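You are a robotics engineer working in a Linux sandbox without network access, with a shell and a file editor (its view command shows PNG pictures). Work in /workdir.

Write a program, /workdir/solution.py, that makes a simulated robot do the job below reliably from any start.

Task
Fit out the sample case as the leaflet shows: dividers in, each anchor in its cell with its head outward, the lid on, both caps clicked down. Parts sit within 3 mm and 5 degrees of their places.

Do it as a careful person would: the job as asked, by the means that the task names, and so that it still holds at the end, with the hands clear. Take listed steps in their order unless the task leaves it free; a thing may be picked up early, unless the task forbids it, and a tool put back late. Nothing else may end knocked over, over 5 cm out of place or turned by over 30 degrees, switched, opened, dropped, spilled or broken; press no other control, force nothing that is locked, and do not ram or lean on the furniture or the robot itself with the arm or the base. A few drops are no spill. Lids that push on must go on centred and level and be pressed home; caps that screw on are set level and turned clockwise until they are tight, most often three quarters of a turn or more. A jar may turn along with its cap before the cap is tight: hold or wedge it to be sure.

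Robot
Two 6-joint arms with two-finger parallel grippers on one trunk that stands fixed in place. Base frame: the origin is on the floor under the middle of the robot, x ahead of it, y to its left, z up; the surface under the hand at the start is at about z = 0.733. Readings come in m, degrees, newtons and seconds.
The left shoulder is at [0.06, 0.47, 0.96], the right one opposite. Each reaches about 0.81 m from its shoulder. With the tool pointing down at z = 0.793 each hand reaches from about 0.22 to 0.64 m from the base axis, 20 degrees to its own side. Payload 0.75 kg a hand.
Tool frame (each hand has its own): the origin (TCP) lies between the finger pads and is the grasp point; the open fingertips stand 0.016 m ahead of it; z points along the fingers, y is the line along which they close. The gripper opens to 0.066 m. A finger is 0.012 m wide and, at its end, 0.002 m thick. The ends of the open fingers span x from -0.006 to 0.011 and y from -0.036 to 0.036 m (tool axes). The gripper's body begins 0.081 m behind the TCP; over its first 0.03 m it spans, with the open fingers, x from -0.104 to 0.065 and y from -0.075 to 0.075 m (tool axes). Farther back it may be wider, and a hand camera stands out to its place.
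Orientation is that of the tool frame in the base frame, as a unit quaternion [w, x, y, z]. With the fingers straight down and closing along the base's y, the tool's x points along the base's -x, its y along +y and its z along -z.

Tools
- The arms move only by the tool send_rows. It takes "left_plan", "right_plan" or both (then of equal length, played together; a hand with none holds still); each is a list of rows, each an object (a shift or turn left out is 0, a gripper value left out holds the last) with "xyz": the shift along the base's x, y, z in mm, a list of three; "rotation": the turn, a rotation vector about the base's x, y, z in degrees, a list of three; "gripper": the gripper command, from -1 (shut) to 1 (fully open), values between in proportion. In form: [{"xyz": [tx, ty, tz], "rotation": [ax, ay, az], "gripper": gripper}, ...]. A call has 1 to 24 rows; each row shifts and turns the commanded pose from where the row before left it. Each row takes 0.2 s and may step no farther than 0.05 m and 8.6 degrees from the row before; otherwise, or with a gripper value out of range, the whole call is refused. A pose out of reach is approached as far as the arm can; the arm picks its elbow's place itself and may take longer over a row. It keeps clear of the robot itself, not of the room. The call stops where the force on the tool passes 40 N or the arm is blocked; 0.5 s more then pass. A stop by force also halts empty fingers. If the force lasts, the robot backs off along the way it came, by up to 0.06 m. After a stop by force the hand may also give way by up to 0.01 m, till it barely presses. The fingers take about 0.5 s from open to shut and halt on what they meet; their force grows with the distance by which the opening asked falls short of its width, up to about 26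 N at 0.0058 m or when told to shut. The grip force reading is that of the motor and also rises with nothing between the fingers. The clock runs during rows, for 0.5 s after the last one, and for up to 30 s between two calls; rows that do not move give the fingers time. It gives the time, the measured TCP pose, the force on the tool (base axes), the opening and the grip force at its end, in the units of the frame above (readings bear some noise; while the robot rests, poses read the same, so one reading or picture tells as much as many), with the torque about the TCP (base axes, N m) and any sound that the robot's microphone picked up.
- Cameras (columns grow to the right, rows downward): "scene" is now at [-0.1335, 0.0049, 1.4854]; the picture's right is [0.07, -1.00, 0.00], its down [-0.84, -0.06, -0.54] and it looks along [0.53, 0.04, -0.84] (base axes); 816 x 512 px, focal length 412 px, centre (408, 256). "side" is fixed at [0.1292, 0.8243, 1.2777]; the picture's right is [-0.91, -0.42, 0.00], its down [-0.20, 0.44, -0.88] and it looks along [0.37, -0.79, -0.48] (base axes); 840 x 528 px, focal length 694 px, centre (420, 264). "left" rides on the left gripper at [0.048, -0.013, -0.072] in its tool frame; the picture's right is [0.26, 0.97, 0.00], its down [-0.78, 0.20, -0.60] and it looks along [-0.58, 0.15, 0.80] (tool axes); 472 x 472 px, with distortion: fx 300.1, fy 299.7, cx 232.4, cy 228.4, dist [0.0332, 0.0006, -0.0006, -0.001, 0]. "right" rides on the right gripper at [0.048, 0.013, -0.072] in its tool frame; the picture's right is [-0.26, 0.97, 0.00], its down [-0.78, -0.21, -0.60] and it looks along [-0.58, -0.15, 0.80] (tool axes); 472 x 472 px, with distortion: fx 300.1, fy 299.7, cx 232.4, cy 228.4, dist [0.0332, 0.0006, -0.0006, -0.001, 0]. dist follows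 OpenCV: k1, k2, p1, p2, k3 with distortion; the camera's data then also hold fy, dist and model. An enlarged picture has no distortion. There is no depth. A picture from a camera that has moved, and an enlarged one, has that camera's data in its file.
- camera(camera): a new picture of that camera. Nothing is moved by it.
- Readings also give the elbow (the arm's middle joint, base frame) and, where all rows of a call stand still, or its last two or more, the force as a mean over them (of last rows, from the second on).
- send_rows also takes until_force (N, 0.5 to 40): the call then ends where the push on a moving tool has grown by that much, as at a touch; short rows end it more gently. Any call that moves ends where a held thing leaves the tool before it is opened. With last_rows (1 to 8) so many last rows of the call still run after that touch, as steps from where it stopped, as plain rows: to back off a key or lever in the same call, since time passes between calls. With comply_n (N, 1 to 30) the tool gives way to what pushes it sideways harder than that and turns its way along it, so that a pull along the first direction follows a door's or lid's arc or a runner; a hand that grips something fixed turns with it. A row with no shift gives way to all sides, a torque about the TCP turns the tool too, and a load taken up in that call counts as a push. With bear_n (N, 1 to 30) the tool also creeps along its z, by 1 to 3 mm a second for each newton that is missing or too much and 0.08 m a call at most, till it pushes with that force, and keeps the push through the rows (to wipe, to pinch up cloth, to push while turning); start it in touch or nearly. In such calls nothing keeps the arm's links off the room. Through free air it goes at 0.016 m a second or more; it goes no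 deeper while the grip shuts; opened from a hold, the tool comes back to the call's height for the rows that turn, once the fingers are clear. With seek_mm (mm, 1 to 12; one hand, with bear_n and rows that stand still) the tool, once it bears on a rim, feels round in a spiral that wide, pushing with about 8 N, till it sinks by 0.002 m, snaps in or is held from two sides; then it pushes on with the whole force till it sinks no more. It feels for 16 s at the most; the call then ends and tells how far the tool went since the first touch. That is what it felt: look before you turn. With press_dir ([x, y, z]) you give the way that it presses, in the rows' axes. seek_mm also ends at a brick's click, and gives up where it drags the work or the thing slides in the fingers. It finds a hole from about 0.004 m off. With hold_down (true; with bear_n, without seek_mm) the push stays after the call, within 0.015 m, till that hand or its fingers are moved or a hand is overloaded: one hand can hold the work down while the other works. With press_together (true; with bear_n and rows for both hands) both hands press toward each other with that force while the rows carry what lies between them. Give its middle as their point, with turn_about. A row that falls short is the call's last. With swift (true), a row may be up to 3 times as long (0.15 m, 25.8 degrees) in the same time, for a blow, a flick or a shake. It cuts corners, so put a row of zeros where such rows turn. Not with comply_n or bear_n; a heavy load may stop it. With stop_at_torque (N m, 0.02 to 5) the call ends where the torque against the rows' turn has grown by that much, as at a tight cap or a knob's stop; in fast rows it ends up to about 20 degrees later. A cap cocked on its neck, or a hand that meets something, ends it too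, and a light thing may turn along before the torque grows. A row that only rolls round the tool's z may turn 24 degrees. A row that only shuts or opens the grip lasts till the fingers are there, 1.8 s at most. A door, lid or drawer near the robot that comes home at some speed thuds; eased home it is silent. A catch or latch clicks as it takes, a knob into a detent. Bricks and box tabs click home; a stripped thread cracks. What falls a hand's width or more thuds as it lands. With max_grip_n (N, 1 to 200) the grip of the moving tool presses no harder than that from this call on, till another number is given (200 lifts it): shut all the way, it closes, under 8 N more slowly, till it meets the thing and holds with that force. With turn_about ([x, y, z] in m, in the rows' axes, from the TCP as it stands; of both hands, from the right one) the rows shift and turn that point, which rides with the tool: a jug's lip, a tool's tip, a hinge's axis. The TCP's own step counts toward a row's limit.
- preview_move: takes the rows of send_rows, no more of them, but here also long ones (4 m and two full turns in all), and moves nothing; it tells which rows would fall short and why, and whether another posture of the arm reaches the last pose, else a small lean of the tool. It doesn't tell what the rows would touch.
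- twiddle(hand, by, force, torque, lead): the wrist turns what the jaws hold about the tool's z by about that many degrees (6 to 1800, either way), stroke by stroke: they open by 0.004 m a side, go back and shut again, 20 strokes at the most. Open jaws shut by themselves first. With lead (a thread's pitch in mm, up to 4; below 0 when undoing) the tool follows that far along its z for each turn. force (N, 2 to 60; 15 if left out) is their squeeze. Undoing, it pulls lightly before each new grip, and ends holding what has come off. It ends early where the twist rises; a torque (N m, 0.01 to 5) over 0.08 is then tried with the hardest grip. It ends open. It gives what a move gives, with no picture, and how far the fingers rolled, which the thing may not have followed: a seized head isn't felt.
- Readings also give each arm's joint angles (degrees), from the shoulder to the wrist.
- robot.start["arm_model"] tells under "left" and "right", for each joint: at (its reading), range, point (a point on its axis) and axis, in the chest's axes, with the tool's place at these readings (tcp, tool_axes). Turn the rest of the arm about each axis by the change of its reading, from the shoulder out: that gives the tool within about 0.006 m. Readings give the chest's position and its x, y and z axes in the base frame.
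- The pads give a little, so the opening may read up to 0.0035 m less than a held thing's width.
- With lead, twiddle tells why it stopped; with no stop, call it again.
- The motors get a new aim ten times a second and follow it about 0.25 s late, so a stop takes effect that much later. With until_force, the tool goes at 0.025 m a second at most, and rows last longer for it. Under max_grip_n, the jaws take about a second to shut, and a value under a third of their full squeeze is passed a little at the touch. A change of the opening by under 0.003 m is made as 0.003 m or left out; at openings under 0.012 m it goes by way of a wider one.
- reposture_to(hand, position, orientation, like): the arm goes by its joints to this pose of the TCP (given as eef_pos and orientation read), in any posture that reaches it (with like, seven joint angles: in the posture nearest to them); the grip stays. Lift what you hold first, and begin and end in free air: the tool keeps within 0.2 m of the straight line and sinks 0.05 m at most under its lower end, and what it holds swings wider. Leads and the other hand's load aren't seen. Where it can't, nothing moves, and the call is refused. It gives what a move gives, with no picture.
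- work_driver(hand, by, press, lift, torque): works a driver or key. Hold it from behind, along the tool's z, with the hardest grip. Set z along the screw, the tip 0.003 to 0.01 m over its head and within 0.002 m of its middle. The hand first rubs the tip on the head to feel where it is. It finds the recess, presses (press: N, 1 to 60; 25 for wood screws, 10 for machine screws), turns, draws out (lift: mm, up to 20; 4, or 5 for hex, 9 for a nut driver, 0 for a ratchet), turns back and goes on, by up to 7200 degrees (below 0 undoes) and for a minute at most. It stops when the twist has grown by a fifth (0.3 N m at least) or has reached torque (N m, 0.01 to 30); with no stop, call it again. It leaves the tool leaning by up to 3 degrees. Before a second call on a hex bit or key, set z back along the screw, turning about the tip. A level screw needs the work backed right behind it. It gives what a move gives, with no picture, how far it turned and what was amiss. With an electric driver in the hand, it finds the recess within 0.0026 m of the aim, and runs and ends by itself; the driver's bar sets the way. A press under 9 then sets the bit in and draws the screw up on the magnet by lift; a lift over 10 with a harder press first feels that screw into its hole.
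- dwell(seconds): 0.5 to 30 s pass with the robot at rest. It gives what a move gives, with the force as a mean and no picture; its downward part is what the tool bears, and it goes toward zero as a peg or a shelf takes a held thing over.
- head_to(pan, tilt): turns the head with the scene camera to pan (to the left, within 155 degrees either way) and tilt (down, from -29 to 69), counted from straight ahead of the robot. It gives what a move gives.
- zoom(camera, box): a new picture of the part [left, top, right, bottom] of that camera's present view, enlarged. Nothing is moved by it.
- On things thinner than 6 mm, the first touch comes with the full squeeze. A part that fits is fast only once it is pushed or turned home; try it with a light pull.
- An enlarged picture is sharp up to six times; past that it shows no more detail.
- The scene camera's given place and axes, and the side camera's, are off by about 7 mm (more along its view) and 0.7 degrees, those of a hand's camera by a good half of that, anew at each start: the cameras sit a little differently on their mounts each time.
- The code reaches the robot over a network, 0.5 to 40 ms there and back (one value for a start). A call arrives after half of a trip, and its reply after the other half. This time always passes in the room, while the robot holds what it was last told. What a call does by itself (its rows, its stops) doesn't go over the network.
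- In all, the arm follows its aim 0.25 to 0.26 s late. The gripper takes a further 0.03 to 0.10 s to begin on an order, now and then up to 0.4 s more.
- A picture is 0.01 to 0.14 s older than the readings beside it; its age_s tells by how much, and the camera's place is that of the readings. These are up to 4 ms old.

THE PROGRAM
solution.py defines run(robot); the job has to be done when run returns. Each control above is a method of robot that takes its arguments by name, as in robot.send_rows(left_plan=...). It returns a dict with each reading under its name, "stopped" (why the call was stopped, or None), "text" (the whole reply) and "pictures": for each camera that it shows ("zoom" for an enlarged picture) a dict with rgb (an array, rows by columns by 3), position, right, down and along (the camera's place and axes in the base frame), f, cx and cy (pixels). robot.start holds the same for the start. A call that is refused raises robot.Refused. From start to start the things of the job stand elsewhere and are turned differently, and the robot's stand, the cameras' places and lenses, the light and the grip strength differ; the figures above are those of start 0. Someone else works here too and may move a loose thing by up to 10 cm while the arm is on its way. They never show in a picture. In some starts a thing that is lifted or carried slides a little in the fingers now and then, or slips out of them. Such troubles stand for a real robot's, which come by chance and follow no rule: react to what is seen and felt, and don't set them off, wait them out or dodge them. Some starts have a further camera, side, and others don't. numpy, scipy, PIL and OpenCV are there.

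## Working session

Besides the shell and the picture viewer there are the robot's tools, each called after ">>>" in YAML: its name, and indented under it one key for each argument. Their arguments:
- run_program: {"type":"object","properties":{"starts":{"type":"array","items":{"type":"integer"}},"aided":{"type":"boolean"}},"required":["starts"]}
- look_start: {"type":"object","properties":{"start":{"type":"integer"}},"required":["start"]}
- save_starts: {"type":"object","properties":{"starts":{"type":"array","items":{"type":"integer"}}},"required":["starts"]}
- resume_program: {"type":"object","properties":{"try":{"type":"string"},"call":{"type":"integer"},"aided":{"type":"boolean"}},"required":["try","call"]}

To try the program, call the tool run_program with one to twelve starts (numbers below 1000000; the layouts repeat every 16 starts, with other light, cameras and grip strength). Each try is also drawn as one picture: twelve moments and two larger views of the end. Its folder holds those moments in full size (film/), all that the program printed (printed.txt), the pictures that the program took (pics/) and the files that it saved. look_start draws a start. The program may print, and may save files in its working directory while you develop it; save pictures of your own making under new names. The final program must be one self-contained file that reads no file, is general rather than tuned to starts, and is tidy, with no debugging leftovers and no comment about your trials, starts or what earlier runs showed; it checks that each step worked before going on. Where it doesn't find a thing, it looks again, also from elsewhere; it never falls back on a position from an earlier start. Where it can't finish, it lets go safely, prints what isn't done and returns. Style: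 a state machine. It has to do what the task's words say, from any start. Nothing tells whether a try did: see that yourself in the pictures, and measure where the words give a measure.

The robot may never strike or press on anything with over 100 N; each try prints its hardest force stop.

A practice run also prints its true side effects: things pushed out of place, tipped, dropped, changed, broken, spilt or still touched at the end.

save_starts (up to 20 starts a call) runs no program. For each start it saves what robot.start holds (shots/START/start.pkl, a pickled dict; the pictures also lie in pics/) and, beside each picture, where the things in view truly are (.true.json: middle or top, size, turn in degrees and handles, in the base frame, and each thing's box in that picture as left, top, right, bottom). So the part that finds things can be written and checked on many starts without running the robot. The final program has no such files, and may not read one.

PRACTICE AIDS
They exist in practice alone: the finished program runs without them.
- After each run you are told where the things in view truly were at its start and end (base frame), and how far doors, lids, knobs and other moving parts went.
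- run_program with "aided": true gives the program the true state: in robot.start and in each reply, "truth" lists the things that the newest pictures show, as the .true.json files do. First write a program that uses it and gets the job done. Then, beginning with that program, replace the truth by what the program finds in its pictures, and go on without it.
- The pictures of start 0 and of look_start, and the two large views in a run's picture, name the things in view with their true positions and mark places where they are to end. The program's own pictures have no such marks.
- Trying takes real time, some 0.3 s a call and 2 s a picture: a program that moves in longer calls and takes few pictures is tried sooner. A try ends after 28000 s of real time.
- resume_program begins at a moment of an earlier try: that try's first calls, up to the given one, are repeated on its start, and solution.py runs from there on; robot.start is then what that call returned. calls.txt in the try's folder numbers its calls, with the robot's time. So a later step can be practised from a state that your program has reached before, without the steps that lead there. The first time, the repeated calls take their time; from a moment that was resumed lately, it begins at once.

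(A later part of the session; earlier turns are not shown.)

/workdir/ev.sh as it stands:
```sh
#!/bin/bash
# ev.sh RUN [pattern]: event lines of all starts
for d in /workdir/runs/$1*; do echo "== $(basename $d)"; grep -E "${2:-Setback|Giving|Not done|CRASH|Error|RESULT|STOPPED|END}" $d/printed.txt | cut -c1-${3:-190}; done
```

```bash
cd /workdir && awk '$1>=955 && $1<=990' runs/057_start173/printed.txt | cut -c1-220; ./ev.sh 057_start175 'SEAT lid|SEAT .* cap|SEATED lid|ASIDE|CLICKED|INSPECT|TRUE|Setback|Not done|RESULT' 170 | tail -30
```

```text
 957 1379 look r lid 0.84 0.93 0.90 0.69 0.97 0.85 dh [ 1.2  0.1  0.5 -0.  -0.  -0.2] grip [ 0.6  0.1  0.2 -0.3 -0.8 -0.2]
 958 1384   go [376.  40.  90.] miss [ 0.  -0.2  2.4  0.2 -0.5 -0.2]
 961 1384 look r lid 0.86 0.92 0.84 0.72 0.94 0.87 dh [ 0.2  0.1 -0.3 -0.   0.1  0.1] grip [ 0.6  0.2  0.1 -0.3 -0.8 -0.2]
 962 1389   go [376.  40.  82.] miss [ 0.9 -0.5  1.6 -0.1 -0.1  0.1]
 963 1390   go [376.  40.  82.] miss [ 0.9  0.  -1.2  0.  -0.   0. ]
 966 1390 look r lid 0.92 0.92 0.83 0.78 0.94 0.86 dh [-0.1 -0.1  0.   0.  -0.   0. ] grip [ 0.6  0.2  0.  -0.2 -0.8 -0.2]
 967 1396   go [376.  40.  73.] miss [ 0.2 -0.5  1.1  0.1 -0.  -0.3]
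 970 1396 look r lid 0.91 0.91 0.79 0.81 0.95 0.75 dh [-0.3  0.3  0.1 -0.1  0.1 -0. ] grip [ 0.6  0.2  0.1 -0.2 -0.8 -0.2]
 970 1396   sink (15.700000000000003, 8.700000000000003) [-0.9 -0.2  9.8  0.6 -0.2  9.7]
 971 1402   go [376.  40.  67.] miss [-0.5  0.3  0.9  0.1  0.  -0.1]
 974 1402 look r lid 0.90 0.93 0.78 0.82 0.94 0.74 dh [ 0.4 -0.2 -0.1  0.   0.   0. ] grip [ 0.6  0.2  0.2 -0.2 -0.8 -0.2]
 974 1402   sink (2.700000000000003,) [-0.3  0.2  3.2  0.2  0.2  3.7]
 975 1407   go [376.  40.  63.] miss [-0.  -0.3  1.4  0.1 -0.1 -0. ]
 978 1407 look r lid 0.91 0.94 0.78 0.81 0.95 0.75 dh [-0.  -0.1 -0.   0.   0.1 -0.1] grip [ 0.6  0.2  0.1 -0.1 -0.8 -0.2]
 978 1407   sink (-1,) [-0.3 -0.4  0.3  0.3 -0.4  0.4]
 979 1412   gap 29.7 -> 29.6 0.2
 980 1413   go [378.  40.  96.] miss [ 0.2  0.8  2.1  0.3 -0.   0.1]
 983 1413 look r lid 0.64 0.68 0.63 0.91 0.93 0.81 dh [-0.1 -0.1 -0.3 -0.1 -0.2  0. ]
 983 1413 SEATED lid [ 0.5 -0.9  0.   0.5  0.5 -0. ] true None roll 0
 985 1426   go [ 290. -520.  300.] miss [ 2.6  0.3  2.6  0.4  0.4 -0.1]
 986 1427   go [289. 520. 301.] miss [-0.3  0.   0.  -0.   0.2 -0. ]
 987 1431   go [381. 151. 290.] miss [ 0.5  0.5 -1.2  0.3  0.2  0. ]
 990 1431 INSPECT x [-4.2 -1.1 -2.3 -1.4 -2.4  2.6  1.5  4.5 -3.4  3.9] y [-5.2  3.1 -4.9  4.5 -2.8 -4.8  1.5  0.9 -2.5 -3.8] not seated ['first cap', 'second cap'] [ 0.7 -0.8 -0.   0.7  0.5  0. ]
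 990 1431    TRUE x [ 4.2  0.7  2.4  1.9  2.2  4.2  2.6 -0.5  3.9  4.2] y [-5.1  3.  -4.1  4.9 -2.1 -3.   2.   1.  -1.  -3.1]
 990 1431 ASIDE lid left [382.  40.  47.] [-0. -0.] [520. 320.   0.] roll 0
1171 1648 INSPECT x [ 0.2 -0.2 -2.  -0.5 -0.1 -0.3 -0.7 -0.1 -0.4 -1.8] y [-1.   0.6 -1.7 -0.1 -0.9 -0.8 -0.9  0.1  1.   3.7] not seated ['first cap', 'second cap'] [ 0.1
1171 1648    TRUE x [-0.2  0.5  2.3 -0.  -0.1  0.6 -0.4 -0.  -0.6 -1.1] y [-0.5  0.6 -1.9 -0.3 -1.  -1.2 -1.5 -0.3  0.3  1. ]
1171 1648 ASIDE lid left [360.  42.  47.] [ 0. -0.] [420. 340.   0.] roll -0
1203 1714 INSPECT x [ 0.2 -0.2 -2.1 -0.5 -0.2 -0.  -0.4  0.1 -0.5 -1.2] y [-1.   0.6 -1.7 -0.2 -1.  -0.8 -0.9  0.1  0.9  1.5] not seated ['lid', 'first cap', 'second cap'
1203 1714    TRUE x [-0.2  0.5  2.3 -0.  -0.1  0.6 -0.4 -0.  -0.6 -1.1] y [-0.5  0.6 -1.9 -0.3 -1.  -1.2 -1.5 -0.3  0.3  1. ]
1271 1828 INSPECT x [ 0.2 -0.2 -1.5 -0.6 -0.1 -0.1 -0.5  0.1 -0.4 -0.6] y [-1.   0.7 -2.4 -0.2 -1.  -0.7 -0.8  0.1  1.   1.6] not seated ['lid', 'first cap', 'second cap'
1271 1828    TRUE x [-0.7  0.5  1.9 -0.  -0.1  0.6 -0.4 -0.  -0.6 -1.1] y [-1.4  0.6 -2.8 -0.3 -1.  -1.2 -1.5 -0.3  0.3  1. ]
1306 1900 INSPECT x [ 0.1 -0.3 -1.6 -0.5 -0.2 -0.1 -0.4  0.2 -0.4 -1.1] y [-0.9  0.7  3.2 -0.2 -1.  -0.8 -0.8  0.1  0.9  1.6] not seated ['lid', 'first cap', 'second cap'
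1306 1900    TRUE x [-0.7  0.5  1.4 -0.  -0.1  0.6 -0.4 -0.  -0.6 -1.1] y [-1.4  0.6  3.  -0.3 -1.  -1.2 -1.5 -0.3  0.3  1. ]
1341 1965 INSPECT x [ 0.1 -0.2 -1.6 -0.5 -0.3 -0.1 -0.5  0.1 -0.4 -1. ] y [-0.9  0.7 -2.2 -0.2 -1.  -0.7 -0.8  0.2  0.9  1.6] not seated ['lid', 'first cap', 'second cap'
1341 1965    TRUE x [-0.7  0.5  1.9 -0.  -0.1  0.6 -0.4 -0.  -0.6 -1.1] y [-1.4  0.6 -2.8 -0.3 -1.  -1.2 -1.5 -0.3  0.3  1. ]
1341 1965 SEAT lid left [0. 0.] roll -0
1396 2045 SEATED lid [-0.6 -0.3  0.  -0.6 -0.5 -0. ] true None roll -0
1403 2062 INSPECT x [ 0.2 -0.2 -1.7 -0.4  0.  -0.3 -0.7 -0.2 -0.6 -2. ] y [-1.   0.6 -2.2 -0.2 -0.9 -0.8 -0.8  0.1  1.   3.7] not seated ['first cap', 'second cap'] [-0.5
1403 2062    TRUE x [-0.7  0.5  1.9 -0.  -0.1  0.6 -0.4 -0.  -0.6 -1.1] y [-1.4  0.6 -2.8 -0.3 -1.  -1.2 -1.5 -0.3  0.3  1. ]
1403 2062 ASIDE lid left [359.  41.  47.] [ 0. -0.] [410. 340.   0.] roll -0
1435 2125 INSPECT x [ 0.1 -0.3 -1.7 -0.5 -0.1  0.  -0.5  0.2 -0.4 -1.1] y [-1.1  0.5 -2.4 -0.3 -1.1 -0.9 -0.9 -0.   0.8  1.5] not seated ['lid', 'first cap', 'second cap'
1435 2125    TRUE x [-0.2 -0.4  1.9 -0.  -0.1  0.6 -0.4 -0.  -0.6 -1.1] y [-0.5  1.  -2.8 -0.3 -1.  -1.2 -1.5 -0.3  0.3  1. ]
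1435 2125 SEAT lid left [0. 0.] roll -0
1477 2190 SEATED lid [ 0.7 -0.1  0.   0.7  0.3 -0. ] true None roll -0
1484 2207 INSPECT x [ 0.2 -0.3 -1.8 -0.4  0.2 -0.3 -0.8 -0.3 -0.7 -2. ] y [-1.2  0.6 -2.5 -0.4 -1.2 -1.  -0.9 -0.1  0.8  3.3] not seated ['first cap', 'second cap'] [ 0.8
1484 2207    TRUE x [-0.2 -0.4  1.9 -0.  -0.1  0.6 -0.4 -0.  -0.6 -1.1] y [-0.5  1.  -2.8 -0.3 -1.  -1.2 -1.5 -0.3  0.3  1. ]
1484 2207 SEAT first cap left [0. 0.] roll 0
1557 2315 CLICKED first cap right None [ 0.3 -0.3  0.   0.3 -0.3  0. ]
1557 2315 SEAT second cap left [-24.  -0.] roll 0
1635 2418 CLICKED second cap left None [-0.  0. -0. -0.  0. -0.]
1644 2441 INSPECT x [ 0.1 -0.3 -1.9 -0.5 -0.2 -0.2 -0.8 -0.3 -0.5 -1.7] y [-1.2  0.6 -2.5 -0.4 -1.2 -1.  -0.9 -0.1  0.8  3.1] not seated [] [ 0.9 -0.   0.   0.9  0.5 -0. 
1644 2441    TRUE x [-0.2 -0.4  1.9 -0.  -0.1  0.6 -0.4 -0.  -0.6 -1.1] y [-0.5  1.  -2.8 -0.3 -1.  -1.2 -1.5 -0.3  0.3  1. ]
Not done: gold dome anchor (off its place), silver countersunk anchor (off its place).
1646 2456 RESULT undone []
```

```bash
cd /workdir && ./py tmp/t56.py 057_start173 955 991 right | cut -c1-260; sed -n 972,990p runs/057_start173/calls.txt | cut -c1-260; cat src/60_arm.py
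```

```text
958 6 [374.6  43.7 833.3] [-0.1, 1.0, 1.3] None [0.379, 0.034, 0.765] -91.0 0 [0.74, 0.79] [array([453.,  89.]), array([450., -22.]), array([413., -22.]), array([306., -21.])]
962 5 [375.3  43.2 824.7] [-0.5, 0.4, 0.5] None
963 4 [375.3  43.7 821.8] [1.1, 0.7, -1.8] None
967 8 [374.6  43.3 814.9] [-0.8, -1.2, 1.0] None
971 6 [374.2  43.9 808.7] [0.8, 0.2, 0.3] None
975 5 [374.2  43.5 805.6] [-2.5, -5.1, 1.0] None
979 2 [376.1  43.9 807.4] [-1.1, -2.2, 2.8] None [0.385, 0.035, 0.765] -89.0 0 [0.74, 0.79] [array([451.,  87.]), array([455., -23.]), array([424., -22.]), array([311., -26.])]
980 7 [376.5  44.5 839.7] [-0.4, 0.5, -5.2] None
984 24 [ 314.9 -419.7 1007.2] [5.3, 1.2, 0.5] None
985 11 [ 295.6 -532.  1042.9] [-4.1, 2.7, -3.9] None
986 0 [ 295.6 -532.  1042.9] [-4.5, 2.1, -3.2] None
987 0 [ 295.6 -532.  1042.9] [-4.2, 2.4, -4.6] None
972 1401.7 s zoom
973 1401.7 s zoom
974 1401.9 s zoom
975 1406.7 s send_rows
976 1406.7 s zoom
977 1406.8 s zoom
978 1406.9 s zoom
979 1411.5 s send_rows
980 1413.4 s send_rows
981 1413.5 s zoom
982 1413.5 s zoom
983 1413.9 s zoom
984 1422.9 s send_rows
985 1425.6 s send_rows
986 1427.0 s send_rows
987 1431.4 s send_rows
988 1431.4 s zoom
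989 1431.6 s zoom
990 1432.9 s zoom
# ----------------------------------------------------------------------------------------------- arms

PINCH = shift(5.4, 0, FINGERTIP)  # the point between the fingertips, in the tool's frame
MAX_CORRECTION = spread(2.5, 2.5, 2.5, 0.8, 0.8, 0.8)  # how far a hand may be from where its calibration puts it
FIRST_GAIN = 0.9  # the share of a miss that is made up for while the commanded pose is known only roughly


class Setback(Exception):
    """A step has not worked out."""


class Link:
    """The robot's controls, its latest readings, and how many caps it has heard click home and not pop off."""

    def __init__(self, robot):
        self.robot, self.readings, self.clicks = robot, robot.start, 0

    def act(self, control, **arguments):
        try:
            self.readings = getattr(self.robot, control)(**arguments)
        except self.robot.Refused as refusal:
            raise Setback(f"{control} was refused: {refusal}") from refusal
        heard = str(self.readings.get("heard"))
        self.clicks += heard.count("snap") + heard.count("click") - heard.count("pop")
        return self.readings

    def picture(self, camera, part=None):
        """A picture without distortion of a camera's whole view, or of a part of it."""
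        height, width = self.robot.start["pictures"][camera]["rgb"].shape[:2]
        return self.robot.zoom(camera=camera, box=part or [0, 0, width, height])["pictures"]["zoom"]


class Drive:
    """Takes an arm's joints to given angles in spite of their sag and friction."""

    FRICTION = np.array([0.23, 0.71, 0.41, 0.07, 0.06, 0.30]) * DEG
    STIFFNESS = np.array([43, 265, 227, 10, 37, 10]) * 1000  # N mm per radian

    def __init__(self, link, side):
        self.link, self.side, self.chain = link, side, Chain(link.robot.start, side)
        self.command, self.gain = self.command_for(self.joints()), FIRST_GAIN

    def reading(self, name):
        return np.array(self.link.readings[f"{self.side}_{name}"])

    def pose(self):
        return pose_of(self.reading("eef_pos") * 1000,
                       Rotation.from_quat(np.roll(self.reading("orientation"), -1)).as_matrix())

    def joints(self):
        return self.chain.refine(self.pose(), self.reading("joint angles")[JOINTS] * DEG)

    def command_for(self, joints, heading=0.0):
        """The pose to ask for so that the joints, coming along with the given signs, stop at these angles."""
        pose, rates = self.chain.forward(joints)
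        hand = WRIST_BEHIND * np.cross(rates[3:].T, pose[:3, 2])[:, 2] / 300
        wrist = rates[2] / 300 - hand
        sag = [0, 0.833 * wrist[1] - 0.342 * wrist[2] + 0.103 * hand[1] - 0.175,
               0.601 * wrist[2] + 0.442 * hand[2] + 0.06, 0.74 * hand[3], 0, 0]
        return self.chain.forward(joints + np.array(sag) * DEG + heading * self.FRICTION)[0]

    def rows_to(self, command):
        step, self.command = difference(command, self.command), command
        count = int(max(norm(step[:3]) / 48, norm(step[3:]) / (8.4 * DEG))) + 1
        return [{"xyz": (step[:3] / count).tolist(), "rotation": (step[3:] / count / DEG).tolist()}
                for _ in range(count)]

    def rows_along(self, path):
        reached, heading, rows = self.joints(), np.zeros(6), []
        for joints in path:
            moving = np.abs(joints - reached) > 0.03 * DEG
            heading, reached = np.where(moving, np.sign(joints - reached), heading), np.where(moving, joints, reached)
            rows += self.rows_to(self.command_for(joints, heading))
        return rows

    def send(self, rows, **options):
        """Plays the rows. Where they end early, the commanded pose is known only roughly afterwards."""
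        for first in range(0, len(rows), 24):
            reply = self.link.act("send_rows", **{f"{self.side}_plan": rows[first:first + 24]}, **options)
            reason = reply["stopped"] or ("out of reach" if "out of reach" in reply["text"] else None)
            if reason:
                self.command, self.gain = self.pose(), FIRST_GAIN
                raise Setback(f"the {self.side} arm stopped: {reason}")

    def trim(self, wanted):
        """Learns from the miss at the end of a move through free air."""
        miss = difference(self.pose(), self.chain.forward(wanted)[0])
        limit = spread(16, 16, 16, 3, 3, 3) * self.gain ** 2
        self.command = moved(self.command, np.clip(miss * self.gain, -limit, limit))
        self.gain = max(0.25, self.gain * 0.7)


class Arm:
    """An arm with its hand and camera, steered in the table's frame."""

    def __init__(self, link, side):
        self.link, self.side, self.sign = link, side, 1 if side == "left" else -1
        self.drive = Drive(link, side)
        self.calibration, self.correction = Calibration(self.drive.chain), np.zeros(6)
        self.hand, self.forearm = Body("hand", palm_shape()), Body("forearm", forearm_shape())
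        self.fingers = [Body("finger", finger_shape(k, UNKNOWN, 1.0), parent=self.hand) for k in (-1, 1)]
        self.bodies = [self.hand, self.forearm] + self.fingers
        picture = link.picture(side)
        self.camera = Camera(side, picture, inverse(self.drive.pose()) @ given_pose(picture), self.hand)
        self.plan, self.grip, self.calibrated = None, Frame(PINCH, self.hand), False
        self.update()

    @property
    def chain(self):
        return self.calibration.chain

    @property
    def gap(self):
        return float(self.drive.reading("finger_gap")) * 1000

    @property
    def held(self):
        return self.plan.part if self.plan else None

    def feels(self, width):
        """Whether the shut fingers have stopped on something that wide."""
        return max(0.8, width - 4.5) < self.gap < width + 2

    def pinches(self):
        return self.gap > 0.8 and self.drive.reading("finger_force") > 5

    def update(self):
        self.hand.pose = moved(self.chain.forward(self.drive.joints())[0], self.correction)
        for k, finger in zip((-1, 1), self.fingers):
            finger.pose = shift(y=k * self.gap / 2)
        wrist = wrist_of(self.hand.pose)
        back = unit(self.drive.reading("elbow") * 1000 - USUAL_TABLE_HEIGHT * UP - wrist)
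        self.forearm.pose = shift(*wrist) @ turn(z=bearing(back)) @ turn(y=-np.arcsin(back[2]))

    def seen_at(self, covariance):
        """Takes over the hand's pose as just fitted, as far as the joints' readings allow.

        With a covariance, in the hand's axes, the pose is trusted enough to learn from it.
        """
        joints, axes = self.drive.joints(), block_diag(self.hand.pose[:3, :3], self.hand.pose[:3, :3])
        if covariance is not None:
            self.calibration.learn(joints, self.hand.pose, axes @ covariance @ axes.T)
        miss, grip = difference(self.hand.pose, self.chain.forward(joints)[0]), self.grip.world()
        self.correction = miss / max(1, np.abs(miss / MAX_CORRECTION).max())
        self.update()
        self.grip.place(grip, self.hand)

    def view(self, points=None):
        """The whole view of the hand's camera, or a close-up of some points."""
        part = None if points is None else self.camera.box_around(points)
        return View(self.camera, self.link.picture(self.side, part))

    def as_read(self, pose):
        """Where in the base frame the robot takes a hand to be that is truly at a pose."""
        return self.drive.chain.forward(self.chain.solve(pose))[0]

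    def within_reach(self, pose):
        """The pose, drawn toward the shoulder if the arm would have to stretch out for it."""
        inward = unit((self.chain.shoulder - wrist_of(pose)) * [1, 1, 0])
        return shift(*inward * max(0, self.chain.stretch(pose) - 594)) @ pose

    def path(self, goals, pace, start=None):
        """Joint angles, one set for each row, on straight lines through the goals, slowing down at each."""
        path = [self.drive.joints() if start is None else self.chain.solve(start)]
        for goal in (moved(goal, -self.correction) for goal in goals):
            first, last = path[-1], self.chain.solve(goal)
            origin = self.chain.forward(first)[0]
            way = difference(goal, origin)
            count = int(max(norm(way[:3]) / pace, max(norm(way[3:]), abs(last - first)[5]) / (5.5 * DEG))) + 2
            for share in (1 - np.cos(np.pi * np.arange(1, count) / count)) / 2:
                joints = first + (last - first) * share
                pose = pose_of(origin[:3, 3] + way[:3] * share, self.chain.forward(joints)[0][:3, :3])
                path.append(self.chain.solve(pose) if self.chain.stretch(pose) < 595 else joints)
            path.append(last)
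        return path[1:]

    def level_stops(self, start, end, depth=2):
        """Waypoints between two poses, with which a leaning hand does not tip its load as it turns."""
        axes = self.chain.forward((self.chain.solve(start) + self.chain.solve(end)) / 2)[0][:3, :3]
        tip = np.cross(axes @ unit(start[2, :3] + end[2, :3]), UP)
        middle = self.within_reach(pose_of((start + end)[:3, 3] / 2, rotation(unit(tip) * np.arcsin(norm(tip))) @ axes))
        if not depth or norm(tip) < 0.1 or self.chain.strain(middle) > 1.5:
            return []
        return [*self.level_stops(start, middle, depth - 1), middle, *self.level_stops(middle, end, depth - 1)]

    def go(self, *goals, gap=None, pace=28, free=True):
        """Moves the hand through the goals, by about pace mm a row. free tells that it will touch nothing."""
        path = self.path(goals, pace)
        rows = self.drive.rows_along(path) + [{}, {}]
        if gap is not None:
            rows[0]["gripper"] = 2 * gap / FULL_GAP - 1
        self.play(rows)
        if free:
            self.drive.trim(path[-1])

    def is_at(self, goal, points, tolerance):
        """Whether points of the hand's frame are within the tolerance (level, upright) of their places at the goal."""
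        miss = apply(self.hand.pose, points) - apply(goal, points)
        return np.linalg.norm(miss[:, :2], axis=1).max() < tolerance[0] and np.abs(miss[:, 2]).max() < tolerance[1]

    def settle(self, goal, points, tolerance):
        """Goes to a goal nearby, with a few more tries if the readings show a miss."""
        for _ in range(4):
            self.go(goal, pace=6)
            if self.is_at(goal, points, tolerance):
                return
        if not self.is_at(goal, [PINCH[:3, 3]], np.add(tolerance, 5)):
            raise Setback(f"the {self.side} hand is held back")

    def press(self, force):
        """Presses straight down with the fingertips, by about force N, and eases off."""
        joints = self.drive.joints()
        pose, rates = self.drive.chain.forward(joints)
        give = rates.T @ np.r_[-UP, np.cross(pose[:3, :3] @ PINCH[:3, 3], -UP)] / Drive.STIFFNESS
        forces = np.linspace(0, force, int(force / 2.5) + 2)
        for stroke, heading in ((forces, np.sign(give)), (forces[::-2], 0.0), ([0], 0.0)):
            self.play([row for step in stroke
                       for row in self.drive.rows_to(self.drive.command_for(joints + give * step, heading))] + [{}])

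    def dipped(self, joints, depth):
        """The joint angles after the shoulder alone has lowered the hand by that much."""
        return joints - np.eye(6)[1] * depth / self.chain.forward(joints)[1][2, 1]

    def stroke(self, depth, way):
        """Dips the fingertips and sweeps them along a short level way.

        The shoulder alone dips and the wrist alone sweeps, so the other joints' friction does not spoil the way.
        """
        start = self.drive.joints()
        pose, rates = self.chain.forward(start)
        sweep = np.r_[0, 0, 0, np.linalg.solve(rates[3:, 3:], np.cross(pose[:3, 2], way) / (WRIST_BEHIND + FINGERTIP))]
        down = self.dipped(start, depth)
        self.play(self.drive.rows_along([*np.linspace(start, down, 5), down, *np.linspace(down, down + sweep, 6)]))

    def ease_off(self):
        """Lifts the fingertips slowly off what they have stroked."""
        pressing, clear = (self.dipped(self.drive.joints(), depth) for depth in (2, -7))
        self.play(self.drive.rows_along([pressing, *np.linspace(pressing, clear, 17)]) + [{}, {}])

    def hold(self, plan):
        """From now on the part, as the fingers have centred it, moves with the hand by way of a grip that may slide."""
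        part = plan.part
        self.plan, self.grip.pose = plan, PINCH
        part.pose, part.parent = inverse(part.hand_at(plan.grasp) @ PINCH) @ part.world(), self.grip

    def rise(self, height):
        goal = self.within_reach(raised(self.hand.pose, height))
        self.go(goal, pace=8, free=False)
        shortfall = goal[2, 3] - self.hand.pose[2, 3]
        if shortfall > (height - 3 if self.held else height / 2):
            raise Setback(f"the {self.side} hand does not come free")
        if abs(shortfall) > 4:
            self.drive.gain = FIRST_GAIN

    def set_gap(self, gap):
        self.play([{"gripper": min(2 * gap / FULL_GAP - 1, 1)}, {}])

    def play(self, rows, **options):
        try:
            self.drive.send(rows, **options)
        finally:
            self.update()

    def park_pose(self):
        """Out of the way, with the camera looking across the table between the open fingers."""
        return shift(290, self.sign * 520, 300) @ downward(self.sign * 108 * DEG)

    def find_camera(self, views):
        """Measures where the camera sits on the hand, from how it sees the fingers before different backgrounds."""
        fingers = [Body("finger", finger_shape(k, BLACK), shift(y=k * self.gap / 2), self.hand) for k in (-1, 1)]
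        given, results = self.camera.pose, []
        for offset in sorted(itertools.product((0, -11, 11, -22, 22), (0, -11, 11, -22, 22), (0, -14, 14)), key=norm):
            self.camera.pose = given @ shift(*offset)
            Fit(views, fingers, fingers, {self.camera: spread(8, 8, 8)}, 12)
            fit = Fit(views, fingers, fingers, {self.camera: spread(3, 3, 3, 0.17, 0.17, 0.17)}, 4)
            results.append((fit.share(), self.camera.pose))
            if fit.share() > 0.65:
                break
        share, self.camera.pose = max(results, key=first)
        if share < 0.25:
            self.camera.pose = given
            raise Setback(f"the {self.side} camera does not see the fingers")
```

```bash
cd /workdir && ./ev.sh 057_start167 'SEAT|ASIDE|LAID|SLIDE|ROLLED|CLICKED|INSPECT|TRUE|Setback|Not done|RESULT|SEARCH' 170 | tail -32; cat src/70_parts.py
```

```text
 868 1161 SEATED silver dome anchor [ 0.3  0.2 -0.   0.3  0.3 -0. ] true [0.7 1.1 0.8] roll 0
 868 1161 SEAT silver stud anchor left [ 4. 30.] roll -0
 900 1203 SEATED silver stud anchor [-0.7 -0.3  0.  -0.7 -0.2  0. ] true [-0.9  0.1 -0.1] roll 0
 900 1203 SEAT silver countersunk anchor left [-3.  0.] roll -0
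Setback: the left hand does not come to rest at the silver countersunk anchor.
 985 1312 INSPECT x [-0.4  0.  -1.7 -1.2  0.2 -0.1  0.5  0.3 -0.7] y [-1.3  0.7 -0.1  0.3  0.5 -1.1 -0.5  0.2 -0.5] not seated ['silver countersunk anchor', 'lid', 'first
 985 1312    TRUE x [-0.1 -0.1  2.3  1.2  0.1  0.4  1.3  0.7 -0.4] y [-1.9 -0.1 -0.4  0.6  0.6 -0.6 -0.8  0.1  0.1]
 985 1312 SEAT silver countersunk anchor left [-1.  1.] roll 1
Setback: the left hand does not come to rest at the silver countersunk anchor.
1062 1417 INSPECT x [-0.3  0.1 -1.6 -1.1  0.3 -0.2  0.5  0.3 -0.7] y [-1.3  0.6 -0.   0.4 -0.7 -1.1 -0.5  0.2 -0.5] not seated ['silver countersunk anchor', 'lid', 'first
1062 1417    TRUE x [-0.1 -0.1  2.3  1.2  0.1  0.4  1.3  0.7 -0.4] y [-1.9 -0.1 -0.4  0.6  0.6 -0.6 -0.8  0.1  0.1]
1062 1417 SEAT silver countersunk anchor left [-1.  2.] roll 2
1099 1472 SEATED silver countersunk anchor [-0.8  0.3  0.  -0.8  0.1  0. ] true [2.5 0.7 0.4] roll 0
1105 1484 INSPECT x [-0.3  0.1 -1.6 -1.   0.4 -0.3  0.3  0.2 -1.  -2.4] y [-1.1  0.8  0.3  0.6  0.7 -0.8 -0.   0.6 -0.   0.1] not seated ['lid', 'first cap', 'second cap'
1105 1484    TRUE x [ 0.   0.   2.4  1.3  0.1  0.5  1.3  0.8 -0.3  2.5] y [-0.9  0.9  0.6  1.6  0.6  0.4  0.2  1.1  1.1  0.7]
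1157 1564 ROLLED silver countersunk anchor left 8 [-2.4  0.1] [2.5 0.7 0.4] -> [-8.9  0.6] [2.5 0.7 0.4]
1163 1577 INSPECT x [-0.3  0.1 -1.6 -1.   0.5 -0.3  0.4  0.2 -1.  -1.7] y [-1.1  0.7  0.3  0.6  0.6 -0.7 -0.2  0.7 -0.   0.5] not seated ['lid', 'first cap', 'second cap'
1163 1577    TRUE x [-1.  -1.   1.4  0.3 -0.9 -0.5  0.4 -0.2 -1.3  2.5] y [-0.8  1.   0.7  1.7  0.6  0.5  0.3  1.2  1.1  0.7]
1163 1577 SEAT lid right [18.  0.] roll -0
1212 1653 SEATED lid [-0.1  0.6  0.  -0.1  0.3 -0. ] true None roll 0
1219 1669 INSPECT x [-0.4  0.1 -1.7 -1.   0.5 -0.3  0.4  0.1 -1.1  2.1] y [-1.   0.8  0.4  0.8  0.8 -0.7 -0.2  0.8  0.1  0.6] not seated ['first cap', 'second cap'] [-0.2
1219 1669    TRUE x [-1.  -1.   1.4  0.3 -0.9 -0.5  0.4 -0.2 -1.3  2.5] y [-0.8  1.   0.7  1.7  0.6  0.5  0.3  1.2  1.1  0.7]
1219 1669 SEAT first cap left [ 0. -0.] roll -0
1259 1722 SEATED first cap [ 0.  -0.3  0.   0.  -0.3  0. ] true None roll 0
1280 1754 CLICKED first cap left None [-0.1 -0.2  0.  -0.1 -0.2  0. ]
1280 1754 SEAT second cap right [-0.  0.] roll -0
1327 1816 SEATED second cap [-0.3 -0.   0.  -0.3 -0.   0. ] true None roll 0
1348 1846 CLICKED second cap right None [-0.2  0.1  0.  -0.2  0.1  0. ]
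1355 1865 INSPECT x [-0.4  0.1 -1.6 -0.9  0.7 -0.3  0.2 -0.  -1.2] y [-0.9  0.9  0.5  0.9  1.  -0.6 -0.1  0.9  0.2] not seated ['silver countersunk anchor'] [-0.3  0.6  0
1355 1865    TRUE x [ 0.   0.   2.4  1.3  0.1  0.5  1.3  0.8 -0.3] y [-0.9  0.9  0.6  1.6  0.6  0.4  0.2  1.1  1.1]
Not done: silver countersunk anchor.
1356 1878 RESULT undone ['silver countersunk anchor']
# ---------------------------------------------------------------------------------------------- parts

HALF_TURN = turn(z=np.pi)
QUARTER_TURNS = [turn(z=k * np.pi / 2) for k in range(4)]
SLIDES = [spread(x=-5), spread(x=5)]
CELL_LEANS = (0, -9, 9, -17, 17, -24, 24, -32)  # degrees by which a hand may lean along a cell
ANY_COLOUR = range(WOOD, PAPER)

Grasp = collections.namedtuple("Grasp", "pose width gap cost")
Grasp.__doc__ = "The hand's pose in a part's frame, the part's width there, the opening to come with, and a handicap."


def pinch(point, yaw, lean=0, depth=3.0):
    """The hand's pose with its fingertips a little past a point, leaning about the line along which it closes.

    The angles are in degrees.
    """
    return shift(*point) @ downward(yaw * DEG, lean * DEG) @ shift(z=depth) @ inverse(PINCH)


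def perches_on(heights, half_length):
    """The steps that lift each end of a part by one of the heights."""
    return [spread(z=(a + b) / 2, ry=(a - b) / (2 * half_length) / DEG) for a in heights for b in heights]


def slips_by(depths, swing):
    """The steps by which a part may slide along, sink by one of the depths and turn by up to swing degrees."""
    ways = itertools.product((0, -11, 11), depths, range(-swing, swing + 1, 8))
    return [spread(x=x, z=-depth, ry=angle) for x, depth, angle in sorted(ways, key=norm)[1:]]


class Part(Body):
    """A thing on the table. Its pose counts only while it is found, and so is the thing that it lies in.

    pattern, height and turns tell how to search an overview for it, lies how it may rest on a spot found so,
    and proof what share of its outline has to show there.
    seats are the poses in the case in which it is where it belongs; entry is the height over a seat at which it
    begins to go in, drop the height from which it may fall into it, and slack how far the fingers open for that.
    play is how far a look may correct its pose, and twist how far it may correct its roll between the fingers.
    strays are the ways in which it may have shifted unseen, perches those in which it may have stuck over its seat,
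    and slips those in which it may have moved in a hand.
    """

    pattern, height, turns, lies, proof = None, 0, 36, [np.eye(4)], 0.5
    seats, symmetries, entry, drop, slack = [], [np.eye(4)], 0, 0, 14
    play, twist, strays, perches, slips = spread(0.5, 0.5, rz=0.5), spread(), SLIDES, [], []

    def __init__(self, name, shape):
        super().__init__(name, shape)
        self.found = False
        self.bounds = Shape([(UNKNOWN, box(*zip(shape.low, shape.high)))]).wireframe(15)

    def known(self):
        return all(frame.found for frame in self.lineage() if isinstance(frame, Part))

    def middle(self):
        return apply(self.world(), (self.shape.low + self.shape.high) / 2)

    def corners(self, margin=0.0):
        return apply(self.world(), box(*zip(self.shape.low - margin, self.shape.high + margin)))

    def ends(self):
        """The points of the part that must be right when it goes into its seat."""
        return np.array([[self.shape.low[0], 0, 0], [self.shape.high[0], 0, 0]])

    def miss(self, seat):
        """How far the ends of a part that lies in the case are from their places in a seat."""
        return min((apply(self.pose, self.ends()) - apply(seat @ symmetry, self.ends())
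                    for symmetry in self.symmetries), key=norm)

    def in_case(self):
        return isinstance(self.parent, Case) and self.found

    def sits_in(self, seat):
        return self.in_case() and np.abs(self.miss(seat)).max() < 2.6

    def seated(self):
        return any(self.sits_in(seat) for seat in self.seats)

    def stance(self):
        """The frame in which its grasps are given."""
        return self.world()

    def grasps(self, final):
        """The ways to take it: for putting it into its seat if final, else for setting it down elsewhere."""
        return []

    def suits(self, hand, leeway=0):
        """Whether a hand that grips it in that pose can put it into its seat, with some degrees of leeway."""
        return True

    def hand_at(self, grasp):
        return self.stance() @ grasp.pose

    def hand_for(self, target, hand, final):
        """Where a hand that holds the part has to go so that the part comes to a target."""
        return target @ inverse(self.world()) @ hand


class Leaflet(Part):
    pattern = [(ANY_COLOUR, [patch(222, 40)])]
    lies = [turn(z=k * np.pi / 2) @ shift(x=-40) for k in (-1, 1)]


class Case(Part):
    pattern, height, lies = [((FELT,), [patch(CASE_X - 14, CASE_Y - 14)])], 21, QUARTER_TURNS

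    def grasps(self, final):
        spots = [((x, k * (CASE_Y - WALL / 2)), 0) for x in (-80, -50, -20, 20, 50, 80) for k in (-1, 1)]
        spots += [((k * (CASE_X - WALL / 2), y), 90) for y in (-66, -38, 38, 66) for k in (-1, 1)]
        return [Grasp(pinch((*point, RIM - depth), yaw + flip, lean), WALL, gap, abs(lean) / 100 + cost)
                for point, yaw in spots for flip in (0, 180) for lean in (0, -12, 12, -25, 25, -38)
                for depth, gap, cost in ((15, 26, 0), (5, 18, 1.5))]

    @staticmethod
    def viewpoints():
        """The poses of an open hand in which its camera looks into all the cells."""
        return [Grasp(side @ shift(55 - 5.5 * lean, 0, 290) @ downward(0, lean * DEG), 0, FULL_GAP, abs(lean) / 100)
                for side in (np.eye(4), HALF_TURN) for lean in (0, 10, -10, -20)]

    @staticmethod
    def distances(points):
        """How far points of the case's frame lie outside its outline, seen from above."""
        sizes = np.abs(points[..., :2])
        return np.minimum(*[np.linalg.norm(np.maximum(sizes - half, 0), axis=-1)
                            for half in ([CASE_X, CASE_Y], [LID_X, 12])])


class Rack(Part):
    pattern = [((RED,), [patch(CROSS_HALF, 9, y=-52)]), ((WHITE,), [patch(LONG_HALF, 48, y=13)])]
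    height, lies = 22, QUARTER_TURNS


class Divider(Part):
    symmetries, entry = [np.eye(4), HALF_TURN], RIM - FLOOR
    height, proof, slips = DIVIDER_HEIGHT / 2, 0.7, slips_by((0, 8, 16), 40)

    def __init__(self, rack, slot):
        self.cross = slot == 0
        if self.cross:
            super().__init__("cross divider", divider_shape(RED, CROSS_HALF, GROOVES, True))
            self.seats = [shift(z=FLOOR) @ turn(z=np.pi / 2)]
        else:
            super().__init__(f"long divider {slot}", divider_shape(WHITE, LONG_HALF, (0.0,), False))
            self.seats = [shift(y=y, z=FLOOR) for y in GROOVES]
        self.pose, self.parent, self.found = shift(y=RACK_PITCH * (slot - 2), z=RACK_FLOOR), rack, True
        self.pattern = [(self.shape.colours[:1], [patch(self.shape.high[0], 6)])]
        self.perches = perches_on((0, 8, 16, 24, 30), self.shape.high[0])

    @property
    def play(self):
        return Part.play if self.parent is None else spread(0.5, 0.1, rx=0.3, rz=0.05)

    def grasps(self, final):
        return [Grasp(pinch((x, 0, DIVIDER_HEIGHT - depth), yaw, lean), 3, 17, cost + abs(lean) / 60 + abs(x) / 100)
                for x in ((0, -36, 36) if self.cross else (-20, 20, -40, 40))
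                for yaw in (0, 180) for lean in (0, -10, 10, -20, 20, -30)
                for depth, cost in ((11, 0), (7, 0.6), (4, 1.4))]


class Anchor(Part):
    height, turns, proof = 10, 24, 0.6
    entry, slack, slips = RIM - FLOOR, 3.2, slips_by([0], 24)
    drop = 11.0  # any deeper in a cell, upright fingers have no room to open
    perches = [spread(y=y, z=z, ry=k * z) for y in (-4, 4) for z, k in ((0, 0), (10, -1), (10, 1))]

    # The rolls, in degrees, in which it is sought. It is set aside with the first and seated with the last:
    # a hook that lies flat would roll away at the least jolt, so it gets its heavy side turned down.
    ROLLS = {"eye": (0, -60, 60, 0), "hook": (-55, 0, -180, -125, -90)}

    FLAT = 30  # the roll from one flat of the washer's rim, on which it can rest, to the next
    HEAD = box(range(24, 49), range(-13, 14), [0])  # the points at which the kinds differ

    def __init__(self, metal, head):
        super().__init__(f"{METAL_NAME[metal]} {head} anchor", anchor_shape(metal, head))
        self.metal, self.pattern = metal, [((metal,), [patch(46, 4.5)])]
        self.round, self.lopsided, rolls = head not in self.ROLLS, head == "hook", self.ROLLS.get(head, [0])
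        self.play, self.twist = spread(0.5, 0.5, rx=0 if self.round else 1, rz=0.5), spread(rx=4 * self.lopsided)
        self.strays = SLIDES + [spread(y=y, rx=0 if self.round else -5 * y) for y in (-5, 5)]
        self.washer = WASHER_AT[head]
        self.waist = min(0, self.washer - 21)  # where it is best taken
        self.lies = [side @ lying_anchor(head, roll)
                     for roll in dict.fromkeys(rolls) for side in (np.eye(4), HALF_TURN)]
        outward = turn(z=np.pi * (CELL_X[metal] < 0))
        self.seats = [shift(CELL_X[metal], CELL_Y[head], FLOOR) @ outward @ lying_anchor(head, rolls[-1])]

    def sits_in(self, seat):
        return self.in_case() and np.all(np.abs(self.miss(seat)) < [9, 13, 5])

    def off_centre(self):
        """How far it lies from the middle of its cell: toward its head, and across the case."""
        return self.miss(self.seats[0]).mean(axis=0)[:2] * [np.sign(CELL_X[self.metal]), 1]

    def stance(self):
        return self.world() @ turn(x=-roll_of(self.world()))

    def to_roll(self, target):
        """By how many degrees it is to be rolled on its way to a target, so that it lands there without rolling."""
        angle = 0 if self.round else wrap(roll_of(target) - roll_of(self.world())) / DEG
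        return angle if self.lopsided else self.FLAT * round(angle / self.FLAT)

    def tilt_at(self, target, hand):
        """How far a hand that grips it in that pose will be tilted about its axis when it is at a target."""
        grasp = inverse(self.world()) @ hand
        return wrap(roll_of(target) - np.arctan2(-grasp[1, 2], -grasp[2, 2]))

    def suits(self, hand, leeway=0):
        return not self.lopsided or abs(self.tilt_at(self.seats[0], hand)) < (9 + leeway) * DEG

    def grasps(self, final):
        """The hand may be tilted about the anchor's axis: to get at it, or to roll it on the way.

        A hook is best taken so that the fingers don't hide its bow from the hand's camera.
        """
        to_roll = self.to_roll((self.seats if final else self.lies)[0])
        if not final:
            tilts = range(-40, 41, 10) if self.round else range(-45, 46, 5)
            ways = (0, -20, self.washer - 16 - self.waist), range(-54, 37, 6), tilts
        elif self.round:
            ways = [0], CELL_LEANS, (0, -self.FLAT, self.FLAT)
        else:
            ways = [0], CELL_LEANS, [np.clip(-to_roll, -37, 37)] if abs(to_roll) < 41 else []
        return [Grasp(turn(x=tilt * DEG) @ pinch((self.waist + x, 0, 0), yaw, lean, 3.5 - abs(tilt) / 30),
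                      2 * SLEEVE_RADIUS, 30 - abs(tilt) / 4,
                      abs(lean) / 100 + max(abs(tilt), abs(tilt + to_roll)) / 30 + abs(x) / 60
                      + self.lopsided * yaw / 500)
                for yaw, x, lean, tilt in itertools.product((0, 180), *ways)]

    @staticmethod
    def touches(x, gap):
        """The ways to set the fingertips, that far apart, astride its sleeve."""
        height = np.sqrt(SLEEVE_RADIUS ** 2 - gap ** 2 / 4)
        return [Grasp(pinch((x, 0, height + 5 * np.sin(abs(lean) * DEG)), yaw, lean, 0), 0, gap, abs(lean) / 40)
                for yaw in (0, 180) for lean in CELL_LEANS]

    def hand_for(self, target, hand, final):
        """The anchor is rolled on from its target as far as it takes to spare the hand a needless or a great tilt.

        A round one has to come down on a flat. A hook will roll back by itself, so it is shifted as well.
        """
        tilt, limit = self.tilt_at(target, hand), 0 if final or self.round else 30 * DEG
        roll = np.clip(tilt, -limit, limit) - tilt
        if self.round and not final:
            roll = self.FLAT * DEG * round(roll / DEG / self.FLAT)
        way = np.cross(target[:3, 0], UP) * np.clip(roll * self.lies[0][2, 3], -2, 2) * self.lopsided
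        return shift(*way) @ target @ turn(x=roll) @ inverse(self.world()) @ hand


class Lid(Part):
    pattern = [((RED,), [patch(LID_X, 2, y=k * (LID_Y - 4)) for k in (-1, 1)]
                + [patch(2, LID_Y, x=k * (LID_X - 4)) for k in (-1, 1)])]
    height, turns = 3, 90
    pane = Shape([(UNKNOWN, box((0.5 - LID_X, LID_X - 0.5), (0.5 - LID_Y, LID_Y - 0.5), (0.5, LID_PANE - 0.1)))])
    seats, symmetries, entry, slack = [shift(z=RIM)], [np.eye(4), HALF_TURN], PIN_TOP - RIM, 18
    perches, slips = perches_on((0, PIN_TOP - RIM), PIN_X), slips_by((0, 7), 16)

    def grasps(self, final):
        ways = [(90, 2 * HANDLE_X, 32, 0), (0, 2 * HANDLE_Y, FULL_GAP, 1)]
        return [Grasp(pinch((0, 0, HANDLE_TOP - 9), yaw + flip, lean), width, gap, cost + abs(lean) / 60)
                for yaw, width, gap, cost in ways for flip in (0, 180) for lean in range(-48, 37, 6)]


class Cap(Part):
    pattern, height, turns = [((BLACK,), [lathe([(0, 8)], 2)])], 10, 1
    seats = [shift(x=k * PIN_X, z=RIM + LID_PANE) for k in (-1, 1)]
    symmetries, entry = [turn(z=yaw * DEG) for yaw in range(0, 360, 30)], PIN_TOP - RIM - LID_PANE
    drop, play, perches = 5, spread(0.5, 0.5), [spread(z=z) for z in (0, 5, 10)]

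    def ends(self):
        return np.array([[0, 0, 0], [0, 0, 10]])

    def sits_in(self, seat):
        return self.in_case() and np.all(np.abs(self.miss(seat)) < [3.5, 3.5, 9])

    def grasps(self, final):
        return [Grasp(pinch((0, 0, 10), yaw, lean), 2 * CAP_RADIUS, 36, abs(lean) / 50)
                for yaw in range(0, 360, 15) for lean in ((0, -12, 12, -24) if final else range(-55, 41, 5))]

    def touches(self):
        """The ways to put the fingertips on top of it."""
        return [Grasp(pinch((0, 0, CAP_HEIGHT), yaw, lean, depth=0), 0, 0, abs(lean) / 15)
                for yaw in range(0, 360, 15) for lean in (0, -10, 10, -20, 20)]
```

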